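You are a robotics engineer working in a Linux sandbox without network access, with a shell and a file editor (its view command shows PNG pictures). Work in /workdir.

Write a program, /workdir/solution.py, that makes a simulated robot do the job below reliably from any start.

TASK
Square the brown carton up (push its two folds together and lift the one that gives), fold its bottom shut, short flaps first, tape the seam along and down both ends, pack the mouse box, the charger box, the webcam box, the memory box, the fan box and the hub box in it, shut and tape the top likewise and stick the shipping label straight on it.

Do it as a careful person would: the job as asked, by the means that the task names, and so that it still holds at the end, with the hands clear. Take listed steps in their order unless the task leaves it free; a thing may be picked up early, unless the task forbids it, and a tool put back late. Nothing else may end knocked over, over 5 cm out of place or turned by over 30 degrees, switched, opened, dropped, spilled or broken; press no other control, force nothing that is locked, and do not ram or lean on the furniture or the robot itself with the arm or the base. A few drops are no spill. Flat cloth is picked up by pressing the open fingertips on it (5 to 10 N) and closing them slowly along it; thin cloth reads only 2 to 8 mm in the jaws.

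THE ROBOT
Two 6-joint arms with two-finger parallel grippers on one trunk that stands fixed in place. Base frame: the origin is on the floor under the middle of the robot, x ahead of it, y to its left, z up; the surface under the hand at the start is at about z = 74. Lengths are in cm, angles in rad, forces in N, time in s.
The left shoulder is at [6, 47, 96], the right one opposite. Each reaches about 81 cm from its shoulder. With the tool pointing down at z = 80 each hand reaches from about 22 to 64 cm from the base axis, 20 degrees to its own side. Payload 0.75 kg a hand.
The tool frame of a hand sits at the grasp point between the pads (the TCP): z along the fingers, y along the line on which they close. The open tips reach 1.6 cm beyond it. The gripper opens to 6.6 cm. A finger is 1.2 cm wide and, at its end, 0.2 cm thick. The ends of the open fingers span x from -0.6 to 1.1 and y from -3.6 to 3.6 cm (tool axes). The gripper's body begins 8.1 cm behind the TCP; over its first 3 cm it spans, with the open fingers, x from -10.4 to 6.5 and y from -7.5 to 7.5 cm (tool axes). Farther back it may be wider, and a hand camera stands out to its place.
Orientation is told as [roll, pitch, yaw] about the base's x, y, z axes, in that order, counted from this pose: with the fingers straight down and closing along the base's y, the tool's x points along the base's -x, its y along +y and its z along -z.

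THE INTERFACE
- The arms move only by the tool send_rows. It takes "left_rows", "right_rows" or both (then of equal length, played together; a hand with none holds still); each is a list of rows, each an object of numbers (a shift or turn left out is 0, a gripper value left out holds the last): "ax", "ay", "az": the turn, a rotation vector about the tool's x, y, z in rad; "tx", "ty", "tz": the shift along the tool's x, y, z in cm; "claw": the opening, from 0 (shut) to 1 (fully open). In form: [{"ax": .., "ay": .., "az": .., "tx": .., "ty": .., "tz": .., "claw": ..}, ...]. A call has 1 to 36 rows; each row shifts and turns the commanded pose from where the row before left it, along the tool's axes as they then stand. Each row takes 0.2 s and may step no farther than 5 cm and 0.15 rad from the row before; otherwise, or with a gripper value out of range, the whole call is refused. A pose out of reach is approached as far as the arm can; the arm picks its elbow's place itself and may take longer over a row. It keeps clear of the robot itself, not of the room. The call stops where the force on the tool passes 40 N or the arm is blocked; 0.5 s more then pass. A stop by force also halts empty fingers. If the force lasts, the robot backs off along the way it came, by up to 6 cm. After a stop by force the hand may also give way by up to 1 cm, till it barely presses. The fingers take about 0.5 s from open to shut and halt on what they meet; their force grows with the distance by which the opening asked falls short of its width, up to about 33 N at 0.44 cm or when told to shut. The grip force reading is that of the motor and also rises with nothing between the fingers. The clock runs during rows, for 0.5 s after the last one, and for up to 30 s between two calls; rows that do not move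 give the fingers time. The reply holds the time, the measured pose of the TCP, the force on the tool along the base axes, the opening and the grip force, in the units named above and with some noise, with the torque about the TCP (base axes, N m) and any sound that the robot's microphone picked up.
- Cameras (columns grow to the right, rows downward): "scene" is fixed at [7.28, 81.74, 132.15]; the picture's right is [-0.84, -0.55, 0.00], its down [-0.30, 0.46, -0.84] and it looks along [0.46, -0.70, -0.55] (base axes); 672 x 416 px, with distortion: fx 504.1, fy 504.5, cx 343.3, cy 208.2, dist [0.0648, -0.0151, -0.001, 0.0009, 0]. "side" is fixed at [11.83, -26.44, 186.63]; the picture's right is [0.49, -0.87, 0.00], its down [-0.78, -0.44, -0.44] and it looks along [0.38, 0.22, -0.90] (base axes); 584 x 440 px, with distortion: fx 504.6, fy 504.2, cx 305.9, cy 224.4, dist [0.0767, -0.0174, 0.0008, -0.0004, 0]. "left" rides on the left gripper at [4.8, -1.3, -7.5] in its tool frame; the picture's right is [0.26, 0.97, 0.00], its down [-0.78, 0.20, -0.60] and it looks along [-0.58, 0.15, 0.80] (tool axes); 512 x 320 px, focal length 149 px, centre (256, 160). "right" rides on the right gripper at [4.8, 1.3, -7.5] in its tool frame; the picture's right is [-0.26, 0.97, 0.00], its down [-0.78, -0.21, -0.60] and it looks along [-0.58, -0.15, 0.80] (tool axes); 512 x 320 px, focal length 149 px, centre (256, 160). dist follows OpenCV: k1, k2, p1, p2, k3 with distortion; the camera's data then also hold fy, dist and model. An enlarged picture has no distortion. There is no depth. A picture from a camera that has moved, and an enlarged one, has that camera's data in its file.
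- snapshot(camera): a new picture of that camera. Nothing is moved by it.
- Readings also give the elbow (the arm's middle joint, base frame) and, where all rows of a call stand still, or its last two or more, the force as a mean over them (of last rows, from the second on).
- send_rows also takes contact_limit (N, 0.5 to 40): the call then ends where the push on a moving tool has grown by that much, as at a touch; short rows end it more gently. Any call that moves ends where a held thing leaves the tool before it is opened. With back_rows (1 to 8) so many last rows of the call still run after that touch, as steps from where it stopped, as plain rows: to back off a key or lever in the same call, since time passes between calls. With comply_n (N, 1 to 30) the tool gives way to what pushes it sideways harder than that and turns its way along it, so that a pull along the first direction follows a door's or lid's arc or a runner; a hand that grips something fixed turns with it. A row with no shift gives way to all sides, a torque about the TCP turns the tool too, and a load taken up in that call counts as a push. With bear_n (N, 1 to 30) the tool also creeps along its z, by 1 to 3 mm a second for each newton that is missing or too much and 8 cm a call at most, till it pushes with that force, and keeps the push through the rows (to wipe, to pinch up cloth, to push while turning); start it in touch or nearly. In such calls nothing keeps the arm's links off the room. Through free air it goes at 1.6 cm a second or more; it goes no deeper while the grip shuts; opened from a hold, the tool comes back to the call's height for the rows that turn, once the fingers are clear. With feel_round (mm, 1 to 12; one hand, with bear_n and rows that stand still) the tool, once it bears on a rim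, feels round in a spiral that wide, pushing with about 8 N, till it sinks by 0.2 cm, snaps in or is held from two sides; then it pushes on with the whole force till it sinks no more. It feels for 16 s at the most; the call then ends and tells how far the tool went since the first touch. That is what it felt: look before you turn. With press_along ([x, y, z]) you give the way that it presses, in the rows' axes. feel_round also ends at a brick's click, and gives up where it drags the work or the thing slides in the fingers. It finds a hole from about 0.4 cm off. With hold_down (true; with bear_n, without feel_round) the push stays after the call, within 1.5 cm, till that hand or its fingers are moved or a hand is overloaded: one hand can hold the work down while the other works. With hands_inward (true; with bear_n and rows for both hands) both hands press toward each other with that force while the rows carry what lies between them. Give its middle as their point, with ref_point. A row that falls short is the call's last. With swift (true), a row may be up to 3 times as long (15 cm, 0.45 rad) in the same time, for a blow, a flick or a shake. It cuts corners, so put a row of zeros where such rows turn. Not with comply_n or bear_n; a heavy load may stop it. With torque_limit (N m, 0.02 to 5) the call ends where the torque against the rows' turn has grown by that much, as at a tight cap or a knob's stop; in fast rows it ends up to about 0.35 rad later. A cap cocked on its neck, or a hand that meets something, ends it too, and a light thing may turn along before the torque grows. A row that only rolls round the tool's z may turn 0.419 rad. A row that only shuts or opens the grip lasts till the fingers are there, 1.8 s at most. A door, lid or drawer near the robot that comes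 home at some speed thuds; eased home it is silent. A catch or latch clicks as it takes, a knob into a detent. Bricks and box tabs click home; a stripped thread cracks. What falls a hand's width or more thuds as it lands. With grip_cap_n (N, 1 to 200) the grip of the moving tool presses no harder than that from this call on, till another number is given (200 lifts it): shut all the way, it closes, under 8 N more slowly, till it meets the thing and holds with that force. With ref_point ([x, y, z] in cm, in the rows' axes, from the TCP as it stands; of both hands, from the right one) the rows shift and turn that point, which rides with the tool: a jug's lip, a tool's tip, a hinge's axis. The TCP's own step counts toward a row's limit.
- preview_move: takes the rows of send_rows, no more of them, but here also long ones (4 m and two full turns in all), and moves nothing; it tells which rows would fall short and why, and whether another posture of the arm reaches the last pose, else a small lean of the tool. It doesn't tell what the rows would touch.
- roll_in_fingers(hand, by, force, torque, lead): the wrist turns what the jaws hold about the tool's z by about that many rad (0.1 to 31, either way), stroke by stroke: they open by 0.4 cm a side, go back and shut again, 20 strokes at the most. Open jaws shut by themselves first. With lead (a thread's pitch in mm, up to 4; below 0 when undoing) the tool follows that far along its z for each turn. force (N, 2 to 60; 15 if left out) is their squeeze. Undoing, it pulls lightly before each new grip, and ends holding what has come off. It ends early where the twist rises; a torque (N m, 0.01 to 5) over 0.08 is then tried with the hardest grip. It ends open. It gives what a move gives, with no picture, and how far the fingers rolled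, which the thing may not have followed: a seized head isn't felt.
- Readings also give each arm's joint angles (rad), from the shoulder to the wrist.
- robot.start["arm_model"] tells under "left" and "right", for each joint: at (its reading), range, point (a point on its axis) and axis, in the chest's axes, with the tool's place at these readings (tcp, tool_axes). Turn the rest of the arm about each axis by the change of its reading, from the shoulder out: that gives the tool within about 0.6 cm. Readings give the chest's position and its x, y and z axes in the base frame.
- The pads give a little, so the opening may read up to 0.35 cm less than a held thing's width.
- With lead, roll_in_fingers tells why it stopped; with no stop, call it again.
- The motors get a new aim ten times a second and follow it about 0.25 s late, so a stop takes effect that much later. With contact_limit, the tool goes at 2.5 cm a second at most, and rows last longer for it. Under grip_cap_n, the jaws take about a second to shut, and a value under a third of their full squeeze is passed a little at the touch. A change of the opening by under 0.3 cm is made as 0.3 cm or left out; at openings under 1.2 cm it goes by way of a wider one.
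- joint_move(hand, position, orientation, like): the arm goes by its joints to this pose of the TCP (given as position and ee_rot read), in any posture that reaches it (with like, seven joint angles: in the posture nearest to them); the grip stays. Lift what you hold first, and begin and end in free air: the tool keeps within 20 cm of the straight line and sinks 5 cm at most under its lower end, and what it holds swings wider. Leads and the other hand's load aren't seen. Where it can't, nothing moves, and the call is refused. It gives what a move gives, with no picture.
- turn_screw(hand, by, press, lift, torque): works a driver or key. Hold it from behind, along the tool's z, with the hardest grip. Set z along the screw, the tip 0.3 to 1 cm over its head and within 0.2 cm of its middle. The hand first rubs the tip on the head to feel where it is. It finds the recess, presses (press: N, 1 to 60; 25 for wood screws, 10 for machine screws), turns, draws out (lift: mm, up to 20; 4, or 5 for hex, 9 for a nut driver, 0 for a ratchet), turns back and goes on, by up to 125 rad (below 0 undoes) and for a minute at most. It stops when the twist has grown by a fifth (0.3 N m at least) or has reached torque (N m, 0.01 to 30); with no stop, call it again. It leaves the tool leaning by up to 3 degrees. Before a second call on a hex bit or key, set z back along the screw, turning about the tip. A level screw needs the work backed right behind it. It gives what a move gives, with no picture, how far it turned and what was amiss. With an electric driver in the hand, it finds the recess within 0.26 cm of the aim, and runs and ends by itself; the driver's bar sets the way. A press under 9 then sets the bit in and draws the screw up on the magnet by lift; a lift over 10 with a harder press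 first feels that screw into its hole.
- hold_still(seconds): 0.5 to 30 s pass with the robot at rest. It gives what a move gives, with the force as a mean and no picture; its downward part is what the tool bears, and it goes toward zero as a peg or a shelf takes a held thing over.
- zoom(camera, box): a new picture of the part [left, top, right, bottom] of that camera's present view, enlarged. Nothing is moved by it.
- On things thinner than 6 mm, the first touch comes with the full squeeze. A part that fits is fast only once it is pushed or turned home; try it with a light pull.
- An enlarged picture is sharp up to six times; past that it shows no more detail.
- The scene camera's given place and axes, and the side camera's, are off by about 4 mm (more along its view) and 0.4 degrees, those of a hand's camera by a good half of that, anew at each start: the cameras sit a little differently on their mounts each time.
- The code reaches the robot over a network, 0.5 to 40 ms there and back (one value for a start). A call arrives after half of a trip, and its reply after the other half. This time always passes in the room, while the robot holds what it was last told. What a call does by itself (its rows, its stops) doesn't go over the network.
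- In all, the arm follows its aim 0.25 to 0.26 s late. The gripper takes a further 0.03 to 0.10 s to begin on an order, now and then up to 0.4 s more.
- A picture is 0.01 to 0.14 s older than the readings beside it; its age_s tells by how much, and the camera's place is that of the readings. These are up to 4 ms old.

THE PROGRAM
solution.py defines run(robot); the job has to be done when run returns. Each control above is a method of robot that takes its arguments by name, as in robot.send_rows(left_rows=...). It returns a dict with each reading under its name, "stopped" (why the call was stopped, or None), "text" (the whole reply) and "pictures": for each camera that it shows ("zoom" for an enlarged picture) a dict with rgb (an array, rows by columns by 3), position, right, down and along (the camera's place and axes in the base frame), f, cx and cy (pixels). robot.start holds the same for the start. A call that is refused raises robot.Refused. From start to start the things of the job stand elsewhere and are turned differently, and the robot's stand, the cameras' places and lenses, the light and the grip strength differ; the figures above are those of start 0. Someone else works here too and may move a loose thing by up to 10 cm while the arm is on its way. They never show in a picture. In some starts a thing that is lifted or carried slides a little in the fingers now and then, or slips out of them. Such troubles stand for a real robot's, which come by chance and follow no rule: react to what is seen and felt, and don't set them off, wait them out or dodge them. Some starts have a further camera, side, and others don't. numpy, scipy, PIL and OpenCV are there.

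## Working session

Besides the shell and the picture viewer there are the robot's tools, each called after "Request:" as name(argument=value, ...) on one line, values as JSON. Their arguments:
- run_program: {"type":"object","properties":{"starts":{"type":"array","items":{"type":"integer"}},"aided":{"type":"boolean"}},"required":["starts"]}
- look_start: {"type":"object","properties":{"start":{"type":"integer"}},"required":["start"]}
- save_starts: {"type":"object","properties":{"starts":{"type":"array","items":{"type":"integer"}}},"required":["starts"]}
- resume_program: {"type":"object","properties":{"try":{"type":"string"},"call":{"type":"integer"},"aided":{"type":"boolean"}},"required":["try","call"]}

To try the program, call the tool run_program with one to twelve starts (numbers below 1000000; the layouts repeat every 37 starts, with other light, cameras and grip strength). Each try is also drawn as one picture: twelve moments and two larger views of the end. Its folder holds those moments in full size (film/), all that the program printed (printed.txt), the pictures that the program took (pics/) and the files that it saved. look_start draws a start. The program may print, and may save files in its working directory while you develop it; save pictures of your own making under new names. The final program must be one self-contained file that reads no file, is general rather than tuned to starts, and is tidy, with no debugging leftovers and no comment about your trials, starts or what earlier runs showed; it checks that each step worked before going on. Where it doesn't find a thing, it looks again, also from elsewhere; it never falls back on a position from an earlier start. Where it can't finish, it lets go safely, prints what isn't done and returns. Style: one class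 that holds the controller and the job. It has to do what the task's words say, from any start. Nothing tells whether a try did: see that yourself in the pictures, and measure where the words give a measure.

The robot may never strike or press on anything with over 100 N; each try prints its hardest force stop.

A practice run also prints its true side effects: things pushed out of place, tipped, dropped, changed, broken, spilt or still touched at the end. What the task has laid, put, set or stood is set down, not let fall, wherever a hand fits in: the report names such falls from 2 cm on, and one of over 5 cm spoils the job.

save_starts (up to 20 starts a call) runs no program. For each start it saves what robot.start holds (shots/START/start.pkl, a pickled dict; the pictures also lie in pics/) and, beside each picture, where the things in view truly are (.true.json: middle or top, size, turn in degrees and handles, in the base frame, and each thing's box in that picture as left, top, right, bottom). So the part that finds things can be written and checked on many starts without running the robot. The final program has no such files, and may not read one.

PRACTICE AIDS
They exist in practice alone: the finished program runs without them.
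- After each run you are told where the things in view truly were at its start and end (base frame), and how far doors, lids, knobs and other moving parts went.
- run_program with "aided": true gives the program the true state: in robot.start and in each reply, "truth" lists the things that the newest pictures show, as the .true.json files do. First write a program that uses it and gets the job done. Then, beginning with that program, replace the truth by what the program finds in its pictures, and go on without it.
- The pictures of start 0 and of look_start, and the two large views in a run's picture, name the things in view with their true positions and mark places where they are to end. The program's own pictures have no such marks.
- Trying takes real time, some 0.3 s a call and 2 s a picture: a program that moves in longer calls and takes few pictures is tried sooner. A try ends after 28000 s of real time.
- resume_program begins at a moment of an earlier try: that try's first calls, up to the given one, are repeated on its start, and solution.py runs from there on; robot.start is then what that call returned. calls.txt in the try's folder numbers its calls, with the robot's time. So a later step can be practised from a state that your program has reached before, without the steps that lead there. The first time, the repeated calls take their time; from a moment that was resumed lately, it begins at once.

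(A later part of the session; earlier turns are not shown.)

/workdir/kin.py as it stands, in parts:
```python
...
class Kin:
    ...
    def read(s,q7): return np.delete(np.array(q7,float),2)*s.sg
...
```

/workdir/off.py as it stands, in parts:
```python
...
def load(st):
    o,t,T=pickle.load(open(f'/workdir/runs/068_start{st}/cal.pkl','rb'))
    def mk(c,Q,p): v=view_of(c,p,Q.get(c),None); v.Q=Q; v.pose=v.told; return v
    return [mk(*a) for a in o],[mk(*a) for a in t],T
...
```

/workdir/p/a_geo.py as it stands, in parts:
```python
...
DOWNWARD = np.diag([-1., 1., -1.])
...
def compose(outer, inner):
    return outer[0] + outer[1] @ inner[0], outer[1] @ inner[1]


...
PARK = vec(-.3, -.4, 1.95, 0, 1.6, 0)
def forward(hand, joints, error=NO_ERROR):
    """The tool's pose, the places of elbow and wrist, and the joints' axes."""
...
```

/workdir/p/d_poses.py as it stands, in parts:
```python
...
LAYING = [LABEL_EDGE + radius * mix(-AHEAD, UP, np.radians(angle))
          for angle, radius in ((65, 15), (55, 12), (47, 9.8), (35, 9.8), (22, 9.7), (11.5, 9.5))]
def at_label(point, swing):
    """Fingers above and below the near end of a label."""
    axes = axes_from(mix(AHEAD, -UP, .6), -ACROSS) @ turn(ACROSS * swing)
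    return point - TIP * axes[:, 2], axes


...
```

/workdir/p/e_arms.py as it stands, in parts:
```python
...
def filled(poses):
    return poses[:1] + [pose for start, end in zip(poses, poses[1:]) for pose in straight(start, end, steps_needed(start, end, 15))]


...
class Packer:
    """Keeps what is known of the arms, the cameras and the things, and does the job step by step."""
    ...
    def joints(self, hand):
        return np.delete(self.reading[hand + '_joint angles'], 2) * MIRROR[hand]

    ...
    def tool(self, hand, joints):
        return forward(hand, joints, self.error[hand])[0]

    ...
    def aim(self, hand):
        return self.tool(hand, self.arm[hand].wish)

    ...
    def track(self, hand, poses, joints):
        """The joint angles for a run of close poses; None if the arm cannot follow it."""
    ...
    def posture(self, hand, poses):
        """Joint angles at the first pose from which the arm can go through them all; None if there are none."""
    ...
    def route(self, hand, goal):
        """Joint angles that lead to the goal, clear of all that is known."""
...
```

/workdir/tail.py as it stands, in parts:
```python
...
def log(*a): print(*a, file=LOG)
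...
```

```bash
cd /workdir && cat p/d_poses* | sed -n 1,160p; cat tail.py; ./sl 093_start27 17 v | tail -20; ./sl 093_start27 18 v | head -40
```

```text
# ---------------------------------------------------------------- where the hands go
# These poses are in the axes of the thing that is worked on. A side is 1 for the left hand and -1
# for the right one. The angles of walls, flaps and the tape gun are in degrees here.

def at_fold(side, along, height, lean):
    """Open fingers at a fold of the flat carton, leaning away from it."""
    return fingertips(vec(along, 0, height), mix(-UP, side * AHEAD, lean), -side * AHEAD)


def under_wall(angle, radius=13., push=0.):
    """Open fingers behind the wall that rises from the flat carton."""
    along, _, height = radius * mix(AHEAD, UP, np.radians(angle))
    return at_fold(-1, HALF_LENGTH - push + along, CARD + height, min(1.1, .55 + .35 * np.radians(angle)))


def pinning(height, back=0.):
    """Shut fingers that hold the lying carton down by its lowest flap."""
    way = mix(ACROSS, AHEAD, .4)
    return fingertips(vec(-2, -12.1, height) - back * way, mix(-UP, way, .87), -UP)


def pinching(side, back=0.):
    """Fingers round the upper flap of the tube's left wall."""
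    axes = axes_from(mix(-UP, side * AHEAD, .6), -side * AHEAD)
    return vec(-4 * side, 8.15 + .22 * back, 11.4) - back * axes[:, 2], axes


def beside_flap(hinge, out, angle, radius, proud):
    """A point off the outer face of a flap that has turned inward by the angle."""
    return hinge + radius * mix(UP, -out, np.radians(angle)) + proud * mix(out, UP, np.radians(angle))


def at_short_corner(side, angle, radius=5., across=5.8):
    """Shut fingers behind a short flap, near the wall that the other hand holds."""
    out = -side * AHEAD
    point = beside_flap(vec(-10.9 * side, across, SHORT_HINGE), out, angle, radius, .45)
    return fingertips(point, .35 * ACROSS - UP - (.45 if angle < 126 else .2) * out, -ACROSS)


def at_short_middle(side, angle):
    """Shut fingers behind the middle of a short flap: the far one for the left hand."""
    point = beside_flap(vec(10.9 * side, -.5 * side, SHORT_HINGE), side * AHEAD, angle, 5.5, .5)
    return fingertips(point, mix(-UP, -side * ACROSS, .45), -side * ACROSS)


def leaning(side, point, lean=1.):
    """Shut fingers that lean out to their own side, flat face down."""
    return fingertips(point, mix(-UP, -side * ACROSS, lean), -AHEAD)


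def behind_long_flap(side, angle, radius, down=0.):
    return leaning(side, beside_flap(vec(-2, 7.85 * side, LONG_HINGE - down), side * ACROSS, angle, radius, .33))


def folding_long_flap(side, angle):
    """Both hands need the same long lever, or the carton slides off; at the end the right one makes way."""
    radius, down = (np.interp(angle, (45, 90), ends) for ends in (((6.4, 6), (0, .75)) if side > 0 else ((6.7, 4.55), (0, 1.8))))
    return behind_long_flap(side, angle, radius, down)


def inside_long_flap(side, angle):
    point = beside_flap(vec(0, 7.85 * side, LONG_HINGE), side * ACROSS, angle, 6, -.35)
    return leaning(side, point, .3 - .12 * np.radians(angle))


def at_long_edge(side, angle):
    """A finger's face against the free edge of a long flap that is spread outward."""
    lean = np.interp(angle, (-90, -60, -30), (.8, .58, .4))
    edge = beside_flap(vec(-2, 8.15 * side, LONG_HINGE), side * ACROSS, angle, FLAP, 0)
    return leaning(side, edge + 3 * mix(-UP, -side * ACROSS, lean - .26), lean)


def clamping(side, point, roll, gap):
    """Open fingertips square on a long wall, beside the point."""
    axes = turn(ACROSS * (roll + .15)) @ axes_from(-side * ACROSS, -UP)
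    return point + side * (HALF_WIDTH + CARD + gap + TIP) * ACROSS, axes


def shoving(gap):
    """Open fingertips low on the left wall."""
    return fingertips(vec(0, 8.6 + gap, -.6), -ACROSS - .36 * UP, -UP)


AT_HANDLE = vec(-4.8, -1.7, 0), DOWNWARD


def rolling(along, height, tilt, skew=0.):
    """The tape gun, hanging with its roller over the seam; the skew sets in as it tilts back."""
    axes = turn(UP * skew * max(0, tilt - 35) / 25) @ axes_from(-ACROSS, mix(-UP, AHEAD, np.radians(tilt)))
    return vec(along, 0, LID + height) - axes @ ROLLER, axes


def reared(pull, pitch, swing):
    """The tape gun in the axes of its place: raised on its tip, pulled along, and swung round its roll."""
    tip, raised = ROLLER + vec(.65, 0, -2.9), turn(pitch * ACROSS)
    axes = turn(-swing * UP) @ raised
    return tip + pull + raised @ (ROLL - tip) - axes @ ROLL, axes


# The way of the label's near end: off the feeder, and down on the carton round the place of its far edge.
LABEL_EDGE = vec(5.7, -4.05, LID)
PEELING = [vec(along - 4.3, 0, rise) for along, rise in ((-4, 7), (-3, 0), (0, 0), (0, 1.1), (.7, 3), (2.5, 7), (4, 13))]
LAYING = [LABEL_EDGE + radius * mix(-AHEAD, UP, np.radians(angle))
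          for angle, radius in ((65, 15), (55, 12), (47, 9.8), (35, 9.8), (22, 9.7), (11.5, 9.5))]


def at_label(point, swing):
    """Fingers above and below the near end of a label."""
    axes = axes_from(mix(AHEAD, -UP, .6), -ACROSS) @ turn(ACROSS * swing)
    return point - TIP * axes[:, 2], axes


def gripping(size, flip, lift, shift, tilt=0., roll=0., skew=0.):
    """Fingers round a box, and their opening; None if they do not fit it so."""
    across = size[(flip + 1) % 2]
    need = across / np.cos(skew) + 1.3 * abs(np.tan(skew)) + 1.6 * abs(np.tan(roll))
    axes = turn(UP * (flip * SQUARE + skew)) @ turn(AHEAD * roll) @ turn(ACROSS * tilt) @ DOWNWARD
    opening = min(FULL_OPENING, need + 1.8)
    height = max(lift, .35 + .6 * abs(axes[2, 0]) + opening / 2 * abs(axes[2, 1]), size[2] - 2.2)
    if need > 6.15 or height + across / 2 * abs(axes[2, 1]) > size[2] - .6:
        return None
    tip = (height - size[2] / 2) * UP - shift * mix(AHEAD, ACROSS, flip * SQUARE)
    return (tip - TIP * axes[:, 2], axes), opening


def awkwardness(lean):
    return np.abs(lean) @ (1, 3, 2)


LEANS = sorted(np.radians(list(itertools.product((0, -12, 12, -24, 24, -35, 35, -45, 45, -52, 52), (0, -8, 8, -15, 15),
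                                                 (0, -12, 12, -24, 24)))), key=awkwardness)

# How each box is packed, in this order: where the middle of its bottom comes to lie, the way of its
# long side, the way that it leans in the hand and by how many degrees, and where it is held (height
# and shift). The low boxes lie at the ends, under the short flaps.
PACKING = {name: SimpleNamespace(place=vec(*place), way=way, out=out, lean=np.radians(lean), lift=lift, shift=shift, aside=aside)
           for name, place, way, out, lean, lift, shift, aside in (
               ('hub', (6.2, 3.3, 0), ACROSS, AHEAD, 25, 1.1, -2.2, 0),
               ('fan', (7.15, -4, 0), ACROSS, AHEAD, 25, 1.1, 1.3, 0),
               ('memory', (-6.5, -1.5, 0), ACROSS, -AHEAD, 25, .8, 0, 0),
               ('webcam', (0, 5.5, 0), -AHEAD, ACROSS, 15, 3.2, 1.8, -1.2),
               ('mouse', (0, -3.05, -.2), ACROSS, AHEAD, 0, 1.6, 0, 1.4),
               ('charger', (0, -2.5, 3.6), ACROSS, AHEAD, 0, 1.2, 0, 0))}
FLOOR = -4.4


def packed(name):
    """The pose in the carton at which a box is let go: on its inner edge, if it leans."""
    plan, size = PACKING[name], BOXES[name]
    lean = turn(np.cross(plan.out, UP) * plan.lean)
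    edge = plan.place + FLOOR * UP - size[1] / 2 * plan.out
    return edge + lean @ (size[1] * plan.out + size[2] * UP) / 2, lean @ turn(UP * heading(plan.way))



# ======================= DEV TAIL
import pickle, sys, time, traceback, re, os
np.set_printoptions(precision=2, suppress=True, linewidth=190)
LOG = open('log.txt', 'w', buffering=1)
JL = open('joints.txt', 'w', buffering=1)
def log(*a): print(*a, file=LOG)
def caller():
    f = sys._getframe(2); out = []
    while f and len(out) < 3:
        n = f.f_code.co_name
        if n not in ('move', 'play', 'find', 'spot', 'move_gun', 'wrapped', 'run', 'work', '<lambda>', 'call', 'attempt'): out.append('%s:%d' % (n, f.f_lineno))
        if n == 'wrapped': break
        f = f.f_back
    return ' '.join(out)
class Proxy:
    def __init__(s, r): s.r = r; s.n = 0; s.start = r.start; s.Refused = r.Refused; s.T = {}; s.t = 0; s.fresh = {}
    def __getattr__(s, k):
        def call(**kw):
            try: out = getattr(s.r, k)(**kw)
            except s.Refused as e: log('  REFUSED', k, str(e)[:200]); raise
            s.n += 1; s.t = out.get('t', s.t)
            for t in out.get('truth') or []: s.T[t['name']] = t; s.fresh[t['name']] = s.n
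            for l in out['text'].split('\n'):
                if 'heard' in l or 'out of reach' in l: log('   ', s.n, l[:160])
            if out.get('stopped'): log('  STOPPED', s.n, out['stopped'])
            return out
        return call
def truth_of(P, name, item):
    T = P.robot.T; ok = lambda n: n in T and P.robot.fresh[n] > P.robot.n - 6
    def d(c, yaw, per):
        return 'err %s %.1f' % (item.pose[0] - c, np.degrees(wrap(heading(item.pose[1][:, 0]) - np.radians(yaw), per)))
    if name in BOXES and ok(name + ' box'):
        t = T[name + ' box']; return d(t['centre'], t['yaw'], SQUARE) + ' tilt %s' % t.get('tilt')
    if name == 'gun' and ok('red tape gun'): t = T['red tape gun']; return d(t['centre'], t['yaw'], 2 * np.pi) + ' tilt %s' % t.get('tilt')
    if name in ('feeder', 'label') and ok('shipping label'): t = T['shipping label']; return d(t['centre'], t['yaw'], SQUARE)
    if name == 'carton':
        s = ''
        if ok('brown carton'):
            t = T['brown carton']; s = 'T %s %s' % (t['centre'], t['yaw'])
            if item.kind == 'lying': s = d(t['centre'], t['yaw'], SQUARE)
            else:
                c = [compose(item.pose, (k * HALF_WIDTH * mix(ACROSS, AHEAD, item.angles[0]) + k * .15 * ACROSS, np.eye(3)))[0] for k in (1, -1)]
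                c = min(c, key=lambda c: norm(c - t['centre'])); s = 'err %s %.1f' % (c - t['centre'], np.degrees(wrap(heading(item.pose[1][:, 0]) - np.radians(t['yaw']), SQUARE)))
        return s + ' ' + ' '.join('%s%s=%.0f' % (n.split()[2][0] + n.split()[2][1], n.split()[3][0], t['now']) for n, t in sorted(T.items()) if 'now' in t and 'carton' in n and ok(n))
    return ''
def overlay(views, items, name):
    ims = []
    for v in views[:8]:
        im = v.rgb[..., ::-1].copy()
        for it in items:
            e = world_edges(it); m = edge_marks(v, e, solids_of(it), .5)
            for a, b in project(v, e[m.index]) if m else (): cv2.line(im, tuple((a * 16).astype(int).tolist()), tuple(((a + .6 * (b - a)) * 16).astype(int).tolist()), (255, 0, 255), 1, cv2.LINE_AA, 4)
        ims.append(cv2.resize(im, (int(330 * im.shape[1] / im.shape[0]), 330), interpolation=cv2.INTER_AREA))
    if ims: cv2.imwrite(name + '.jpg', np.hstack(ims))
def show(item): return '%s %s yaw %.1f%s' % (item.kind, item.pose[0], np.degrees(heading(item.pose[1][:, 0])), ' %s' % np.degrees(item.angles).round() if len(item.angles) else '')
def keep(views):
    return [SimpleNamespace(**{**vars(v), 'shades': None, 'rgb': cv2.imencode('.jpg', v.rgb, [1, 97])[1]}) for v in views]
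def bare(it): return thing(it.kind, it.pose[0], 0, it.angles, it.pose[1])
def dump(s, f): pickle.dump(({**{k: v for k, v in vars(s).items() if k not in ('robot', 'last')}, 'things': {n: bare(t) for n, t in s.things.items()}}, s.robot.n), open(f, 'wb'))
class Dev(Packer):
    def spot(s, name, item, views, *a, **k):
        global best_match
        real, got = best_match, []
        def spy(*a, **k): got.append(real(*a, **k)); return got[-1]
        best_match = spy
        try: m = super().spot(name, item, views, *a, **k)
        finally: best_match = real
        g = m or got[-1]; tag = 'f%04d_%s' % (s.robot.n, name)
        if g:
            log('  ', s.robot.n, 'spot' if m else 'MISS', name, show(g), 'q%.2f c%.2f' % (g.quality, getattr(g, 'colour', 0)), 'moved %.1f' % norm(g.pose[0] - item.pose[0]), '|', truth_of(s, name, g), '|', caller())
            if len(views) < 9: overlay(views, [g], tag)
        else: log('  ', s.robot.n, 'NOTHING', name)
        if (len(views) < 9 or not m) and OPT.get('keep'): pickle.dump((name, bare(item), keep(views), a, s.solids(name), s.robot.T), open(tag + '.pkl', 'wb'))
        return m
    def look(s, *a, **k):
        s.last = super().look(*a, **k); return s.last
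    def gauge(s, hand, *a, **k):
        name = s.arm[hand].held; before = s.arm[hand].grasp; it = s.things[name]; old = thing(it.kind, it.pose[0], 0, it.angles, it.pose[1])
        out = super().gauge(hand, *a, **k); g = s.arm[hand].grasp; tag = 'f%04d_held' % s.robot.n
        log('  ', s.robot.n, 'gauge', name, 'slid', before[1].T @ (g[0] - before[0]), np.degrees(turn_of(before[1].T @ g[1])).round(1), 'w %.2f' % s.width(hand), '|', truth_of(s, name, s.things[name]), '|', caller())
        overlay(s.last, [s.things[name]], tag)
        if OPT.get('keep'): pickle.dump((name, old, keep(s.last), a, s.solids(name), s.robot.T), open(tag + '.pkl', 'wb'))
        return out
    def check_tape(s):
        views = []; look = s.look
        s.look = lambda *a, **k: (views.append(look(*a, **k)), views[-1])[1]
        def tracer(frame, ev, arg):
            if frame.f_code.co_name != 'check_tape': return None
            if ev == 'return' and 'excess' in frame.f_locals: log('   tape', frame.f_locals['excess'])
            return tracer
        sys.settrace(tracer)
        try: super().check_tape()
        finally:
            sys.settrace(None); del s.look
            if len(views) > 1: overlay(sum(views, []), [], 'f%04d_tape' % s.robot.n)
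    def play(s, paths, *a, **k):
        try: return super().play(paths, *a, **k)
        finally:
            for h in paths: a = s.arm[h]; JL.write(' '.join([str(s.robot.n), h, sys._getframe(1).f_code.co_name, str(a.load)] + ['%.5f' % x for x in np.r_[a.wish, s.joints(h), a.way, a.bias]]) + '\n')
            if OPT.get('v', 1): log('    .', s.robot.n, 't%.0f' % s.robot.t, ' '.join('%s %s lag%s F%s w%.2f%s' % (h[0], s.at(h)[0].round(1), s.lag(h).round(1), np.round(s.reading[h + '_force']), s.width(h), ' T%.2f h%.1f' % (s.reading[h + '_torque'][1], s.roller_height()) if s.arm[h].held == 'gun' else '') for h in paths), caller())
            if OPT.get('film') and s.robot.n >= OPT['film'] and sys._getframe(1).f_code.co_name != 'settle':
                n = s.robot.n; overlay(Packer.look(s, np.mean([s.at(h)[0] for h in paths], 0), OPT.get('rad', 12)), [], 'f%04d_film' % n); s.robot.n = n
            if s.robot.n >= OPT.get('stop', 1e9): raise SystemExit
    def recover(s):
        if OPT.get('tries') == 0: raise SystemExit
        s.last = None
        log('RECOVER', s.robot.n)
        try: return super().recover()
        except Exception as e:
            dump(s, 'e%d.pkl' % s.robot.n); log('ERROR rec', s.robot.n, repr(e), ['%s:%d' % (x.name, x.lineno) for x in traceback.extract_tb(e.__traceback__)[1:] if x.name not in ('play', 'spot')]); raise
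    def steps(s):
        def wrap_step(i, title, step):
            def wrapped():
                s.last = None
                if i not in s.saved: dump(s, 's%d.pkl' % i)
                s.saved.append(i)
                log('STEP', i, title, 'wood_end %s y0 %.0f' % (s.wood_end, s.flat_place[0][1]) if i == 1 else '', 'call', s.robot.n, 't %.0f' % s.robot.t, 'real %.0f' % (time.time() - T0))
                try: return step()
                except Exception as e:
                    dump(s, 'e%d.pkl' % s.robot.n); log('ERROR', i, s.robot.n, repr(e), ['%s:%d' % (x.name, x.lineno) for x in traceback.extract_tb(e.__traceback__)[1:] if x.name not in ('play', 'spot')]); raise
            return title, wrapped
        return [wrap_step(i, *st) for i, st in enumerate(super().steps())][OPT.get('from', 0):OPT.get('to', 99)]
T0 = time.time()
def run(robot):
    P = Proxy(robot)
    if 'state' in OPT:
        p = Dev.__new__(Dev); d, P.n = pickle.load(open(OPT['state'], 'rb')); p.gun_home = None; vars(p).update(d); p.robot = P; p.resumed = True
    else:
        if OPT.get('noside'): P.start = {**P.start, 'pictures': {k: v for k, v in P.start['pictures'].items() if k != 'side'}}
        p = Dev(P)
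    p.saved = []
    try:
        if 'pre' in OPT: exec(open('/workdir/x/%s.py' % OPT['pre']).read(), {**globals(), 's': p})
        p.work()
    except SystemExit: log('stopped as asked')
    except Exception as e: log('ABORT', traceback.format_exc()[-900:] if not isinstance(e, RuntimeError) else e)
    log('END call', P.n, 't %.0f' % P.t, 'real %.0f' % (time.time() - T0))
STEP 17 peel the label off call 713 t 1068 real 811
 . 714 t1071 r [46.3 -53.6 93.9] lag[-0.1 0.2 -0.2] F[-0. -1. 3.] w2.96 travel:1075 approach:1086 hover:1185
 . 716 t1074 r [44.9 -35.8 89.3] lag[-0. 0. 0.1] F[1. 0. 4.] w2.96 travel:1075 approach:1086 hover:1185
 719 spot feeder feeder [54.2 -36.89 81.5] yaw -13.6 q0.93 c0.63 moved 0.0 | err [0.1 0.11 0.] -0.6 | hover:1186 peel_label:1898
 . 720 t1076 r [46.2 -36. 82.5] lag[0.3 -0. 0.3] F[-2. -0. 4.] w2.96 peel_label:1899
 . 721 t1077 r [46. -36.1 82.1] lag[0.1 -0.1 -0.1] F[1. 0. 3.] w2.96 settle:972 peel_label:1900
 . 722 t1078 r [49. -36.8 82.1] lag[0.2 -0.1 -0.] F[-3. 1. 3.] w2.96 peel_label:1901
 . 723 t1079 r [48.7 -36.6 82.1] lag[-0.1 0.1 -0.1] F[0. 0. 2.] w2.96 settle:972 peel_label:1902
 . 724 t1080 r [48.8 -36.7 82.2] lag[-0. 0.1 0.] F[3. 0. -2.] w2.96 settle:972 peel_label:1902
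 . 725 t1081 r [49. -36.5 83.4] lag[0.2 0.2 1.2] F[-5. -2. 11.] w0.04 grip:944 peel_label:1903
 . 726 t1087 r [52.8 -37.6 94.7] lag[0.1 0.1 -0.4] F[-0. -0. -4.] w0.00 peel_label:1904
 728 MISS feeder feeder [54.27 -36.88 81.5] yaw -13.4 q0.60 c0.01 moved 0.1 | err [-2.63 1.02 -9.4] 1.6 | peel_label:1905
STEP 18 lay it on the carton call 728 t 1087 real 820
 730 spot carton crate [38.18 -4.57 79.2] yaw 0.2 [-0. 90. 90. 91. 90.] q0.78 c0.56 moved 0.0 | err [0.13 0.18 0.] 0.2 bat=90 frb=90 frt=90 leb=90 let=90 lew=90 | lay_label:1911
 . 731 t1090 r [45.9 -27.5 90.4] lag[-0.1 0.1 -0.2] F[6. 0. -2.] w0.00 travel:1075 approach:1086 lay_label:1914
 REFUSED joint_move it found no way there; nothing moved
ERROR 18 731 RuntimeError('the arm does not get past its straight wrist') ['lay_label:1914', 'approach:1086', 'travel:1077', 'pass_straight_wrist:1069']
RECOVER 731
 . 732 t1091 l [28.7 54.2 111.8] lag[-0.1 0.2 0.1] F[-4. -2. -4.] w0.00 back_off:1964 free_hand:1979 recover:1986
 . 733 t1093 l [28.7 54.1 120.8] lag[-0.1 0. 0.1] F[-4. -1. -5.] w0.00 back_off:1964 free_hand:1979 recover:1986
 . 734 t1095 r [43.2 -29.9 95.2] lag[-0.1 -0.1 1.2] F[5. 2. -3.] w0.04 back_off:1964 free_hand:1979 recover:1986
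 . 735 t1097 r [40.5 -32.1 102.8] lag[-0.1 0. 1.2] F[1. 2. -5.] w0.04 back_off:1964 free_hand:1979 recover:1986
 . 736 t1098 l [28.9 54. 106.8] lag[0.1 0.1 0.1] F[4. 2. 3.] w0.00 travel:1075 park:1090 recover:1987
 . 737 t1100 r [47. -36.1 110.4] lag[-0.3 -0. 1.5] F[3. -0. -1.] w0.00 travel:1075 park:1090 recover:1987
 REFUSED joint_move it found no way there; nothing moved
ERROR rec 737 RuntimeError('the arm does not get past its straight wrist') ['recover:1987', 'park:1090', 'travel:1077', 'pass_straight_wrist:1069']
RECOVER 737
 . 738 t1102 l [28.7 54.2 111.8] lag[-0.1 0.2 0.1] F[-2. -2. -3.] w0.00 back_off:1964 free_hand:1979 recover:1986
 . 739 t1104 l [28.8 54.2 120.8] lag[0.1 0.1 0.1] F[-3. -2. -5.] w0.00 back_off:1964 free_hand:1979 recover:1986
 . 740 t1105 r [42.4 -38.1 113.7] lag[-0.3 -0.2 1.3] F[6. 1. 1.] w0.00 back_off:1964 free_hand:1979 recover:1986
 . 741 t1107 r [38. -40. 119.7] lag[-0.5 -0.4 1.3] F[1. 2. -3.] w0.04 back_off:1964 free_hand:1979 recover:1986
 . 742 t1109 l [28.7 54. 106.7] lag[-0.1 0. 0.] F[3. 1. 4.] w0.00 travel:1075 park:1090 recover:1987
 . 743 t1110 r [41.6 -44.6 127.3] lag[-1.1 -0.4 1.6] F[-4. 1. -3.] w0.04 travel:1075 park:1090 recover:1987
 REFUSED joint_move it found no way there; nothing moved
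ERROR rec 743 RuntimeError('the arm does not get past its straight wrist') ['recover:1987', 'park:1090', 'travel:1077', 'pass_straight_wrist:1069']
RECOVER 743
 . 744 t1112 l [28.7 54.2 111.7] lag[-0.1 0.1 0.] F[-3. -2. -4.] w0.00 back_off:1964 free_hand:1979 recover:1986
 . 745 t1114 l [28.6 54. 120.8] lag[-0.2 -0.1 0.2] F[-4. -2. -5.] w0.00 back_off:1964 free_hand:1979 recover:1986
 . 746 t1116 r [36.8 -45.5 127.8] lag[0.2 -0.1 0.5] F[4. 0. 2.] w0.00 back_off:1964 free_hand:1979 recover:1986
 . 747 t1117 r [31.7 -46.3 131.8] lag[-0. -0.1 0.5] F[3. 1. -2.] w0.04 back_off:1964 free_hand:1979 recover:1986
 . 748 t1119 l [28.7 53.7 106.8] lag[-0.1 -0.2 0.1] F[5. 2. 2.] w0.00 travel:1075 park:1090 recover:1987
 . 749 t1121 r [33.9 -53.4 137.5] lag[-0.2 -0.1 0.6] F[-4. 0. -4.] w0.04 travel:1075 park:1090 recover:1987
 REFUSED joint_move it found no way there; nothing moved
ERROR rec 749 RuntimeError('the arm does not get past its straight wrist') ['recover:1987', 'park:1090', 'travel:1077', 'pass_straight_wrist:1069']
RECOVER 749
 . 750 t1122 l [28.6 54. 111.8] lag[-0.2 -0. 0.1] F[-3. -2. -4.] w0.00 back_off:1964 free_hand:1979 recover:1986
 . 751 t1124 l [28.6 54.1 120.8] lag[-0.1 -0. 0.1] F[-4. -1. -4.] w0.00 back_off:1964 free_hand:1979 recover:1986
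 . 752 t1126 r [29.3 -52.8 136.4] lag[0.1 -0.1 0.5] F[1. -4. 4.] w0.04 back_off:1964 free_hand:1979 recover:1986
 . 753 t1127 r [24.6 -51.8 139.] lag[0. 0.2 0.6] F[-0. -1. -3.] w0.04 back_off:1964 free_hand:1979 recover:1986
 . 754 t1129 l [28.6 54. 106.6] lag[-0.2 -0. -0.1] F[4. 0. 3.] w0.00 travel:1075 park:1090 recover:1987
 . 755 t1132 r [20.9 -69. 142.5] lag[-0.1 0.4 0.6] F[-2. 2. -4.] w0.04 travel:1075 park:1090 recover:1987
 . 757 t1138 r [28.4 -54.4 106.6] lag[-0.1 -0. 0.2] F[-3. 0. -2.] w0.04 travel:1075 park:1090 recover:1987
```

```bash
cd /workdir && cat p/a_geo.py | sed -n 1,140p; cat dry2.py
```

```text
"""Sets up a carton, packs six boxes in it, tapes it shut and labels it.

Lengths are in cm. A pose is a pair of a place and a matrix whose columns are its axes.
"""
import contextlib
import functools
import itertools
import re
from types import SimpleNamespace

import cv2
import numpy as np
from scipy.spatial.transform import Rotation

HANDS = LEFT, RIGHT = 'left', 'right'
SIDE = {LEFT: 1, RIGHT: -1}
AHEAD, ACROSS, UP = np.eye(3)
DOWNWARD = np.diag([-1., 1., -1.])
TABLE = 74.
TIP = 1.6
FULL_OPENING = 6.6
NOTHING = np.zeros((0, 5, 3))


# ---------------------------------------------------------------- geometry

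def vec(*values):
    return np.array(values, float)


def norm(v):
    return np.linalg.norm(v, axis=-1)


def unit(v):
    return v / np.maximum(norm(v), 1e-9)[..., None]


def turn(vector):
    """The matrix of a rotation vector."""
    return cv2.Rodrigues(np.asarray(vector, float))[0]


def turn_of(matrix):
    """The rotation vector of a matrix."""
    return Rotation.from_matrix(matrix).as_rotvec()


def wrap(angle, period=2 * np.pi):
    return (angle + period / 2) % period - period / 2


def heading(v):
    return np.arctan2(v[1], v[0])


def mix(a, b, angle):
    """The direction that is turned from a toward b by the angle."""
    return a * np.cos(angle) + b * np.sin(angle)


def at_height(point, z):
    return vec(point[0], point[1], z)


def axes_from(z, x):
    """Axes with this z, and with their x as near to the given one as can be."""
    z = unit(z)
    x = unit(x - (x @ z) * z)
    return np.column_stack([x, np.cross(z, x), z])


def fingertips(point, z, x):
    """The tool pose that has the ends of the fingers at the point."""
    axes = axes_from(z, x)
    return point - TIP * axes[:, 2], axes


def shifted(pose, by):
    return pose[0] + by, pose[1]


def compose(outer, inner):
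    return outer[0] + outer[1] @ inner[0], outer[1] @ inner[1]


def inverse(pose):
    return -pose[1].T @ pose[0], pose[1].T


def block(low, high, pose=(np.zeros(3), np.eye(3))):
    """A solid box between two corners, as five rows: its middle, its half size and its three axes."""
    low, high = vec(*low), vec(*high)
    return np.vstack([pose[0] + pose[1] @ (low + high) / 2, np.abs(high - low) / 2, pose[1].T])


def placed(solids, pose):
    out = solids @ pose[1].T
    out[:, 0] += pose[0]
    out[:, 1] = solids[:, 1]
    return out


def grown(solids, by):
    out = solids.copy()
    out[:, 1] += by
    return out


CORNERS = np.array(list(itertools.product((-1., 1.), repeat=3)))
BOX_EDGES = np.array([(i, i | bit) for bit in (1, 2, 4) for i in range(8) if not i & bit])


def corners(solids):
    return solids[:, :1] + (CORNERS * solids[:, 1:2]) @ solids[:, 2:]


def box_edges(solids, piece=2.5):
    """The edges of boxes, cut into short pieces, without those across thin sheets."""
    pieces = []
    for solid, ends in zip(solids, corners(solids)):
        for (i, j), length in zip(BOX_EDGES, np.repeat(2 * solid[1, ::-1], 4)):
            if length > 1:
                cuts = np.linspace(ends[i], ends[j], int(length / piece + 1.5))
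                pieces.append(np.stack([cuts[:-1], cuts[1:]], 1))
    return np.vstack(pieces)


def ring_edges(middle, radius, count=16):
    angles = np.linspace(0, 2 * np.pi, count + 1)[:, None]
    points = middle + radius * (1 + 3.3 / count ** 2) * mix(AHEAD, ACROSS, angles)
    return np.stack([points[:-1], points[1:]], 1)


def distances(points, solids):
    """How far each point lies outside each solid."""
    beyond = np.abs((points - solids[:, :1]) @ solids[:, 2:].transpose(0, 2, 1)) - solids[:, 1:2]
    return norm(np.maximum(beyond, 0)) + np.minimum(beyond.max(-1), 0)


"""ideal robot, known things: reach and clearance of the whole job. python3 dry2.py [layouts]"""
import glob,pickle,sys,time,traceback
exec(''.join(open(f).read() for f in sorted(glob.glob('/workdir/p/[a-z]_*.py'))))
np.set_printoptions(precision=2,suppress=True,linewidth=170)
LAY=pickle.load(open('st/layouts.pkl','rb'))
class Fake:
    class Refused(Exception): pass
    def __init__(s,n): s.start=pickle.load(open(f'/workdir/shots/{n}/start.pkl','rb')); s.n=0; s.rows=0; s.w={h:6.6 for h in HANDS}
    def rep(s):
        s.n+=1; r=dict(s.start)
        for h in HANDS: r[h+'_joint angles']=np.insert(s.p.arm[h].wish*MIRROR[h],2,0); r[h+'_width']=s.w[h]
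        return r
    def send_rows(s,**kw):
        for h in HANDS:
            rows=kw.get(h+'_rows')
            if rows and 'claw' in rows[0]:
                s.w[h]=rows[0]['claw']*6.6
                if s.w[h]==0:
                    f=sys._getframe(4); n=f.f_code.co_name
                    if n=='take_box': L=f.f_locals; s.w[h]=BOXES[L['name']][np.abs(L['grasp'][1][:2,1]).argmax()]-.1
                    if n=='pinch': s.w[h]=.23
                    if n=='grip_gun': s.w[h]=2.1
        s.rows+=len(rows or kw['left_rows']); return s.rep()
    def __getattr__(s,k): return lambda **kw: s.rep()
class Dry(Packer):
    def survey(s): s.park(*HANDS); s.things=s.lay; s.wood_end=62; s.lay_out_work()
    def find(s,name,*a): s.robot.n+=2; return s.things[name]
    def gauge(s,*a): pass
    def check_packed(s,*a): pass
    def check_tape(s,*a):
        try: Packer.check_tape(s)
        except RuntimeError as e:
            if "tape" not in str(e): raise
    def feel_roller(s): pass
    def peer(s,*a):
        s.seen=0; Packer.peer(s,*a)
        if not s.seen: s.worst[('peer','r','%.0f'%a[2][0])]=(-1,0)
        return []
    def tape_end(s,side,tilt,torque):
        s.roll(6,(13.3*side,-3.3-.8*side,tilt)); free=s.aim(RIGHT); tw=lambda r:compose(shifted(free,r*UP-1.9*side*AHEAD),(0*UP,turn(UP*side*.5)))
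        pose=s.things['gun'].pose; s.move({RIGHT:[tw(r) for r in ((0,-.5,3) if side>0 else (0,1.5,-2.3))]+[shifted(free,(4.5 if side>0 else 1.2)*UP)]})
    def attempt(s,*a):
        for f in a: f()
        return True
    def look(s,*a,**k): s.seen=1; return []
    def spot(s,name,item,*a,**k): return None if name=='feeder' else item
    def play(s,paths,opening=None):
        f=sys._getframe(1)
        while f.f_code.co_name in('move','move_gun','roll','settle','grip','release','travel','approach','park','hover','close_in','carry_tube','pass_straight_wrist','<listcomp>'): f=f.f_back
        where=f.f_code.co_name
        for i in range(0,max(map(len,paths.values())),2):
            Q={h:paths[h][i] if h in paths else s.arm[h].wish for h in HANDS}
            for h in paths:
                a=s.arm[h]; pose,el,wr,_=forward(h,Q[h]); w=s.width(h); o=RIGHT if h==LEFT else LEFT
                P=hand_points(pose,w); body=P[len(P)-len(BODY_POINTS):]
                G={n:gap_between(P,solids_of(t)) for n,t in s.things.items() if n!=a.held and n!='carton' and not(where=='take_box' and n==f.f_locals['name']) and not(n=='gun' and 'gun' in where) and not(n=='feeder' and 'label' in where) and not (n in BOXES and n==f.f_locals.get('name')) and where!='nudge_to_wall'}
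                G['table']=body[:,2].min()-74; G['plat']=min(gap_between(P,PLATFORM),gap_between(np.linspace(el,wr,7),PLATFORM[:1])-4); G['arm']=gap_between(P,arm_solids(o,Q[o],NO_ERROR,s.width(o)))
                if a.held=='gun':
                    gp=lattice(placed(shape('gun',())[0],compose(pose,a.grasp)),3); G['gun-feeder']=gap_between(gp,solids_of(s.things['feeder'])); G['gun-arm']=gap_between(gp,arm_solids(o,Q[o],NO_ERROR,0))
                    if where not in('tape_seam','tape_end'): G['gun-carton']=gap_between(np.vstack([gp,P]),solids_of(s.things['carton']))
                    G['torque']=132-1.53*norm((wr-SHOULDER[h])[:2])-.85*norm((pose[0]-SHOULDER[h])[:2])+1
                if where in('pack','take_box','set_box_down','peel_label','take_gun','grip_gun'): G['carton']=gap_between(body,solids_of(s.things['carton']))
                G['q5']=abs(Q[h][4])*5 if sys._getframe(1).f_code.co_name=='move' else 9
                for k,g in G.items():
                    key=(where,h[0],k)
                    if g<min(.5,s.worst.get(key,(9,))[0]): s.worst[key]=g,f.f_lineno
        super().play(paths,opening)
for n in [int(a) for a in sys.argv[1:]] or range(37):
    r=Fake(n); p=r.p=Dry(r); p.lay=LAY[n]; p.worst={}; t=time.time()
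    g=p.lay['gun']; k=0
    try: p.work(); end='ok'
    except Exception as e: end='FAIL %s @ %s'%(e,[f'{x.name}:{x.line[:50]}' for x in traceback.extract_tb(e.__traceback__)[2:4]] if not isinstance(e,RuntimeError) else [f'{x.name}:{x.lineno}' for x in traceback.extract_tb(e.__traceback__)[2:]])
    print(n,end,'y0 %.0f'%p.flat_place[0][1],'calls',r.n,'rows',r.rows,'%.0fs'%(time.time()-t),' '.join('%s/%s/%s:%.1f@%d'%(*k,*v) for k,v in p.worst.items()),flush=True)
```

```bash
cd /workdir && grep -c REFUSED runs/09[0-3]*/log.txt runs/08*/log.txt | grep -v ':0'; grep -h REFUSED runs/0[6-9]*/log.txt | sort | uniq -c; awk '$1>=714 && $1<=737 && $2=="right"' runs/093_start27/joints.txt | cut -d' ' -f1-10
```

```text
runs/093_start14/log.txt:5
runs/093_start27/log.txt:4
      9   REFUSED joint_move it found no way there; nothing moved
714 right travel 0.0 -0.12926 -0.08364 2.26347 -0.40234 0.28290 -0.43452
716 right travel 0.0 0.01045 0.17521 2.51995 -0.73152 -0.79472 -0.79004
720 right move 0.0 0.00280 0.48165 2.46502 -0.60465 -0.98648 -0.99976
721 right settle 0.0 0.00280 0.48165 2.46502 -0.60465 -0.98648 -0.99976
722 right move 0.0 -0.02457 0.50892 2.36004 -0.66885 -0.93007 -0.93421
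723 right settle 0.0 -0.02457 0.50892 2.36004 -0.66885 -0.93007 -0.93421
724 right settle 0.0 -0.02457 0.50892 2.36004 -0.66885 -0.93007 -0.93421
725 right grip 0.0 -0.02457 0.50892 2.36004 -0.66885 -0.93007 -0.93421
726 right move 0.0 -0.05366 0.15703 2.19950 -1.13296 -0.63177 -0.33082
731 right travel 0.0 0.31284 0.10210 2.20990 -1.82179 -0.28451 0.52048
734 right move 0.0 0.26754 -0.06933 2.27882 -2.09863 -0.36247 0.78227
735 right move 0.0 0.20643 -0.30588 2.22833 -2.45801 -0.60196 1.15143
737 right travel 0.0 0.13140 -0.31982 2.18710 -2.09386 -0.27574 0.98084
```

```bash
cd /workdir && sed -n 140,248p p/a_geo.py; cat px
```

```text
def crossings(eye, points, solids, reach=1.):
    """For each solid, whether the line of sight to each point meets it within this share of the way."""
    axes = solids[:, 2:].transpose(0, 2, 1)
    start, way = (eye - solids[:, :1]) @ axes, (points - eye) @ axes + 1e-9
    first, second = (-solids[:, 1:2] - start) / way, (solids[:, 1:2] - start) / way
    enter, leave = np.minimum(first, second).max(-1), np.maximum(first, second).min(-1)
    return (enter < leave) & (enter > 0) & (enter < reach)


def crossed(eye, points, solids, reach=1.):
    return crossings(eye, points, solids, reach).any(0)


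def lattice(solids, step):
    """Points all through the solids."""
    points = []
    for solid in solids:
        steps = [np.linspace(-half, half, int(np.ceil(2 * half / step)) + 1) for half in solid[1]]
        points.append(solid[0] + np.array(list(itertools.product(*steps))) @ solid[2:])
    return np.vstack(points)


# ---------------------------------------------------------------- the arms
# Joints are counted as on the right arm. An arm's error holds the offsets of its six joints, the
# shift and the turn of its base, and the shift and the turn of its camera.

SHOULDER = {hand: vec(6, 47 * SIDE[hand], 96) for hand in HANDS}
MIRROR = {LEFT: vec(-1, 1, 1, -1, 1, -1), RIGHT: np.ones(6)}
UPPER_ARM, ELBOW_OFFSET, FOREARM, WRIST_TO_TOOL = np.hypot(30, 5.955), np.arctan2(5.955, 30), 30., 19.97
LOWEST = vec(-3.054, -1.815, .5, -3.054, -1.8326, -3.054)
HIGHEST = vec(3.054, 1.2217, 3.1067, 3.054, 2.199, 3.054)
FLANGE = np.array([[0., 0, 1], [0, 1, 0], [-1, 0, 0]])
NO_ERROR = np.zeros(18)
PARK = vec(-.3, -.4, 1.95, 0, 1.6, 0)


def forward(hand, joints, error=NO_ERROR):
    """The tool's pose, the places of elbow and wrist, and the joints' axes."""
    q = joints + error[:6]
    base = turn(error[9:12]) @ turn(UP * q[0])
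    shoulder = SHOULDER[hand] + error[6:9]
    elbow = shoulder + UPPER_ARM * base @ mix(UP, AHEAD, q[1] + ELBOW_OFFSET)
    forearm = base @ turn(ACROSS * (q[1] + q[2] - np.pi / 2))
    wrist = elbow + FOREARM * forearm[:, 0]
    rolled = forearm @ turn(AHEAD * q[3])
    end = rolled @ turn(ACROSS * q[4]) @ turn(AHEAD * q[5])
    axes = base[:, 2], base[:, 1], base[:, 1], forearm[:, 0], rolled[:, 1], end[:, 0]
    return (wrist + WRIST_TO_TOOL * end[:, 0], end @ FLANGE), elbow, wrist, np.array(axes)


def backward(hand, pose, error, near=None, margin=.03):
    """The joints for a pose, in the posture nearest to the given joints; None if it is out of reach."""
    base = turn(error[9:12])
    wrist = base.T @ (pose[0] - WRIST_TO_TOOL * pose[1][:, 2] - SHOULDER[hand] - error[6:9])
    span = norm(wrist)
    if not 5 < span < UPPER_ARM + FOREARM - .15:
        return None
    lean = np.arctan2(norm(wrist[:2]), wrist[2])
    upper = lean - np.arccos((UPPER_ARM ** 2 + span ** 2 - FOREARM ** 2) / (2 * UPPER_ARM * span)) - ELBOW_OFFSET
    lower = lean + np.arccos((FOREARM ** 2 + span ** 2 - UPPER_ARM ** 2) / (2 * FOREARM * span))
    end = (base @ turn(UP * heading(wrist)) @ turn(ACROSS * (lower - np.pi / 2))).T @ pose[1] @ FLANGE.T
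    roll, pitch = np.arctan2(end[1, 0], -end[2, 0]), np.arccos(np.clip(end[0, 0], -1, 1))
    spin = np.arctan2(end[0, 1], end[0, 2])
    postures = [vec(heading(wrist), upper, lower - upper, *rest) - error[:6]
                for rest in ((roll, pitch, spin), (wrap(roll + np.pi), -pitch, wrap(spin + np.pi)))]
    joints = postures[0]
    if near is not None:
        for posture in postures:
            posture[3::2] = near[3::2] + wrap(posture[3::2] - near[3::2])
        joints = min(postures, key=lambda posture: np.abs(posture - near).sum())
    return joints if (joints > LOWEST + margin).all() and (joints < HIGHEST - margin).all() else None


def sag_and_friction(hand, joints, load):
    """How far the soft joints hang from their aim, and how far they trail it."""
    (tool, axes), elbow, wrist, spins = forward(hand, joints)
    pivots = np.array([SHOULDER[hand], SHOULDER[hand], elbow, wrist, wrist, wrist])

    def levers(point):
        return (np.cross(UP, point - pivots) * spins).sum(1) / 30

    gripper = levers(wrist + 8 * axes[:, 2])
    weight = gripper[1] + levers(wrist)[1] + .7 * levers(elbow)[1]
    sag = np.radians([0, .2 + .31 * weight, .35, 2.2 * gripper[3], .9 * gripper[4], 0])
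    friction = np.radians([.22, .48 + .15 * weight, .48, .27, .3, .22])
    return sag + load * levers(tool) * vec(0, 1, 1, 3, 3, 0) * .0015, friction


HAND_BODY = np.array([block((-3.5, -7.5, -11), (2.5, 7.5, -7.5)), block((-11, -2.2, -14.5), (-5.5, 2.2, -9.7)),
                      block((-6, -3, -23), (3, 3, -11)), block((4, -2.5, -8.7), (6.3, 2.5, -6.6))])
PLATFORM = np.array([block((-30, -62, 80), (18, 62, 83.3))]
                    + [block((-1, 40 * side, 83), (13, 54 * side, 100)) for side in (-1, 1)])


def finger_solids(opening):
    """The tapering fingers as steps, in the tool's axes."""
    return np.array([block((-.6 - .29 * back, side * opening / 2, TIP - back - 1.1),
                           (.6 + .29 * back, side * (opening / 2 + .25 + .27 * back), TIP - back + .9))
                     for side in (-1, 1) for back in (.9, 2.9, 4.9, 6.9)])


def arm_solids(hand, joints, error, opening):
    pose, elbow, wrist, axes = forward(hand, joints, error)
    links = [block((-4, -4, -4), (4, 4, norm(end - start) + 3), (start, axes_from(end - start, axes[1])))
             for start, end in ((SHOULDER[hand], elbow), (elbow, wrist))]
    return np.vstack([links, placed(np.vstack([HAND_BODY, finger_solids(opening)]), pose)])


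#!/bin/bash
cd /workdir; f=$1; shift; PYTHONPATH=$PYTHONPATH:/workdir python3 x/$f.py "$@"
```

```bash
cd /workdir && cat > x/rt.py <<'E'
import glob,pickle,sys
exec(''.join(open(f).read() for f in sorted(glob.glob('/workdir/p/[a-z]_*.py'))))
np.set_printoptions(precision=2,suppress=True,linewidth=170)
for run in sys.argv[1:]:
    p=Packer.__new__(Packer); d,n=pickle.load(open(f'runs/{run}/s18.pkl','rb')); vars(p).update(d)
    frame=p.things['carton'].pose
    lay=[compose(frame,at_label(pt,p.swing)) for pt in LAYING]
    print(run,'swing',p.swing,'now',p.arm[RIGHT].wish)
    goal=p.posture(RIGHT,lay); print('goal',goal)
    for q in p.route(RIGHT,goal): print('  ',q,p.tool(RIGHT,q)[0])
    t=p.track(RIGHT,filled([p.aim(RIGHT)]+lay),p.arm[RIGHT].wish)
    print('track'); print(np.array(t) if t else None)
E
./px rt 093_start27 093_start14
```

```text
093_start27 swing -0.75 now [-0.05  0.16  2.2  -1.13 -0.63 -0.33]
goal [ 0.89  0.02  2.23 -2.91  0.26  1.86]
   [-0.    0.15  2.2  -1.23 -0.58 -0.21] [ 51.6  -35.62  94.12]
   [ 0.05  0.14  2.2  -1.33 -0.53 -0.09] [ 50.48 -33.86  93.18]
   [ 0.1   0.13  2.2  -1.43 -0.48  0.03] [ 49.39 -32.32  92.36]
   [ 0.16  0.13  2.21 -1.53 -0.43  0.16] [ 48.39 -30.97  91.69]
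   [ 0.21  0.12  2.21 -1.63 -0.38  0.28] [ 47.48 -29.77  91.17]
   [ 0.26  0.11  2.21 -1.72 -0.33  0.4 ] [ 46.68 -28.65  90.81]
   [ 0.31  0.1   2.21 -1.82 -0.28  0.52] [ 45.99 -27.57  90.63]
   [ 0.36  0.09  2.21 -1.92 -0.23  0.64] [ 45.39 -26.49  90.63]
   [ 0.42  0.09  2.21 -2.02 -0.19  0.76] [ 44.87 -25.35  90.81]
   [ 0.47  0.08  2.21 -2.12 -0.14  0.89] [ 44.4  -24.12  91.16]
   [ 0.52  0.07  2.22 -2.22 -0.09  1.01] [ 43.92 -22.76  91.68]
   [ 0.57  0.06  2.22 -2.32 -0.04  1.13] [ 43.4  -21.27  92.36]
   [ 0.63  0.06  2.22 -2.41  0.01  1.25] [ 42.78 -19.63  93.18]
   [ 0.68  0.05  2.22 -2.51  0.06  1.37] [ 42.02 -17.84  94.13]
   [ 0.73  0.04  2.22 -2.61  0.11  1.5 ] [ 41.07 -15.93  95.19]
   [ 0.78  0.03  2.22 -2.71  0.16  1.62] [ 39.87 -13.91  96.34]
   [ 0.84  0.02  2.22 -2.81  0.21  1.74] [ 38.39 -11.82  97.55]
   [ 0.89  0.02  2.23 -2.91  0.26  1.86] [36.61 -9.71 98.81]
track
[[-0.05  0.16  2.2  -1.13 -0.63 -0.33]
 [ 0.02  0.12  2.24 -1.07 -0.6  -0.36]
 [ 0.09  0.08  2.28 -1.01 -0.57 -0.39]
 [ 0.18  0.05  2.31 -0.93 -0.53 -0.43]
 [ 0.26  0.02  2.33 -0.85 -0.49 -0.47]
 [ 0.35 -0.    2.34 -0.75 -0.45 -0.53]
 [ 0.45 -0.02  2.34 -0.64 -0.4  -0.6 ]
 [ 0.54 -0.02  2.34 -0.51 -0.36 -0.69]
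 [ 0.63 -0.02  2.32 -0.35 -0.32 -0.8 ]
 [ 0.72 -0.02  2.3  -0.17 -0.29 -0.94]
 [ 0.81 -0.    2.27  0.03 -0.27 -1.1 ]
 [ 0.89  0.02  2.23  0.23 -0.25 -1.28]
 [ 0.9   0.06  2.26  0.22 -0.32 -1.26]
 [ 0.9   0.1   2.28  0.21 -0.39 -1.24]
 [ 0.9   0.18  2.3   0.17 -0.49 -1.2 ]
 [ 0.94  0.21  2.33  0.22 -0.56 -1.22]
 [ 0.96  0.27  2.36  0.24 -0.64 -1.22]
 [ 0.97  0.33  2.37  0.24 -0.71 -1.21]]
093_start14 swing -0.75 now [-0.3   0.27  2.03 -1.26 -0.62 -0.17]
goal [ 0.89  0.02  2.23 -2.92  0.26  1.89]
   [-0.23  0.25  2.04 -1.36 -0.57 -0.05] [ 56.74 -47.53  94.14]
   [-0.16  0.24  2.05 -1.46 -0.52  0.07] [ 55.89 -44.59  93.24]
   [-0.09  0.22  2.06 -1.56 -0.46  0.19] [ 54.95 -41.92  92.48]
   [-0.02  0.21  2.08 -1.65 -0.41  0.31] [ 53.97 -39.47  91.89]
   [ 0.05  0.19  2.09 -1.75 -0.36  0.43] [ 52.98 -37.2   91.46]
   [ 0.12  0.18  2.1  -1.85 -0.31  0.56] [ 52.01 -35.07  91.21]
   [ 0.19  0.16  2.11 -1.95 -0.26  0.68] [ 51.07 -33.01  91.15]
   [ 0.26  0.15  2.12 -2.04 -0.21  0.8 ] [ 50.15 -30.99  91.26]
   [ 0.33  0.13  2.13 -2.14 -0.16  0.92] [ 49.23 -28.94  91.56]
   [ 0.4   0.12  2.15 -2.24 -0.1   1.04] [ 48.28 -26.84  92.03]
   [ 0.47  0.11  2.16 -2.34 -0.05  1.16] [ 47.26 -24.66  92.66]
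   [ 0.54  0.09  2.17 -2.43 -0.    1.28] [ 46.11 -22.37  93.43]
   [ 0.61  0.08  2.18 -2.53  0.05  1.41] [ 44.78 -19.99  94.33]
   [ 0.68  0.06  2.19 -2.63  0.1   1.53] [ 43.21 -17.53  95.35]
   [ 0.75  0.05  2.2  -2.73  0.15  1.65] [ 41.36 -15.02  96.44]
   [ 0.82  0.03  2.22 -2.82  0.21  1.77] [ 39.18 -12.51  97.61]
   [ 0.89  0.02  2.23 -2.92  0.26  1.89] [ 36.64 -10.05  98.81]
track
[[-0.3   0.27  2.03 -1.26 -0.62 -0.17]
 [-0.25  0.22  2.09 -1.22 -0.61 -0.21]
 [-0.19  0.18  2.15 -1.18 -0.6  -0.24]
 [-0.14  0.14  2.2  -1.14 -0.59 -0.27]
 [-0.07  0.1   2.24 -1.09 -0.57 -0.3 ]
 [-0.01  0.06  2.28 -1.04 -0.54 -0.33]
 [ 0.07  0.03  2.31 -0.98 -0.52 -0.36]
 [ 0.15  0.    2.34 -0.91 -0.49 -0.4 ]
 [ 0.23 -0.02  2.36 -0.83 -0.45 -0.44]
 [ 0.31 -0.04  2.37 -0.74 -0.42 -0.5 ]
 [ 0.4  -0.05  2.37 -0.64 -0.39 -0.57]
 [ 0.49 -0.05  2.37 -0.52 -0.35 -0.65]
 [ 0.58 -0.05  2.35 -0.39 -0.33 -0.75]
 [ 0.66 -0.04  2.33 -0.25 -0.3  -0.86]
 [ 0.74 -0.03  2.3  -0.09 -0.28 -0.99]
 [ 0.82 -0.01  2.27  0.06 -0.26 -1.12]
 [ 0.89  0.02  2.23  0.22 -0.25 -1.25]
 [ 0.9   0.06  2.26  0.2  -0.32 -1.22]
 [ 0.91  0.1   2.28  0.18 -0.39 -1.2 ]
 [ 0.9   0.18  2.3   0.14 -0.49 -1.16]
 [ 0.94  0.21  2.34  0.19 -0.56 -1.18]
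 [ 0.97  0.27  2.36  0.21 -0.64 -1.18]
 [ 0.98  0.33  2.37  0.21 -0.7  -1.17]]
```

```bash
cd /workdir && cat > x/jm.py <<'E'
s.reading = s.robot.hold_still(seconds=.5)
q0 = s.joints(RIGHT); log('q0', q0)
def go(q, like=True):
    place, axes = forward(RIGHT, q)[0]
    kw = dict(hand=RIGHT, position=place.tolist(), orientation=Rotation.from_matrix(axes @ DOWNWARD).as_euler('xyz').tolist())
    if like: kw['like'] = np.insert(q, 2, 0).tolist()
    try:
        s.reading = s.robot.joint_move(**kw); log('to', q, 'OK', s.joints(RIGHT), place, np.array(kw['orientation'])); return True
    except s.robot.Refused as e:
        log('to', q, 'refused', place, np.array(kw['orientation'])); return False
for q in ([.84,.02,2.22,-2.81,.21,1.74],[.89,.02,2.23,-2.91,.26,1.86],[.68,.05,2.22,-2.51,.06,1.37],[.31,0,2.21,-1.82,.28,.52],[.31,0,2.21,-1.82,.6,.52],[.31,0,2.21,-1.5,.23,.52],
          [.31,0,2.21,-1.82,-.6,.52],[.31,0,2.21,-1.82,-.28,.52],[.31,0,2.21,-1.,.28,.52],[.31,0,2.21,-.3,.28,.52],[.31,0,2.21,-.3,-.28,.52],[.31,0,2.21,-2.5,.5,.52],[.31,0,2.21,-2.5,.2,.52],PARK):
    if go(np.array(q, float)):
        go(q0)
raise SystemExit
E
./build run=093_start27 from=18 pre=jm; head -3 runs/093_start27/calls.txt; sed -n 729,734p runs/093_start27/calls.txt | cut -c1-200
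```

```text
resume 093_start27 call 728
1 0.8 s joint_move
2 1.5 s joint_move
3 3.2 s send_rows
729 1087.2 s zoom
730 1087.2 s zoom
731 1089.5 s send_rows
732 1091.1 s send_rows
733 1093.2 s send_rows
734 1094.9 s send_rows
```

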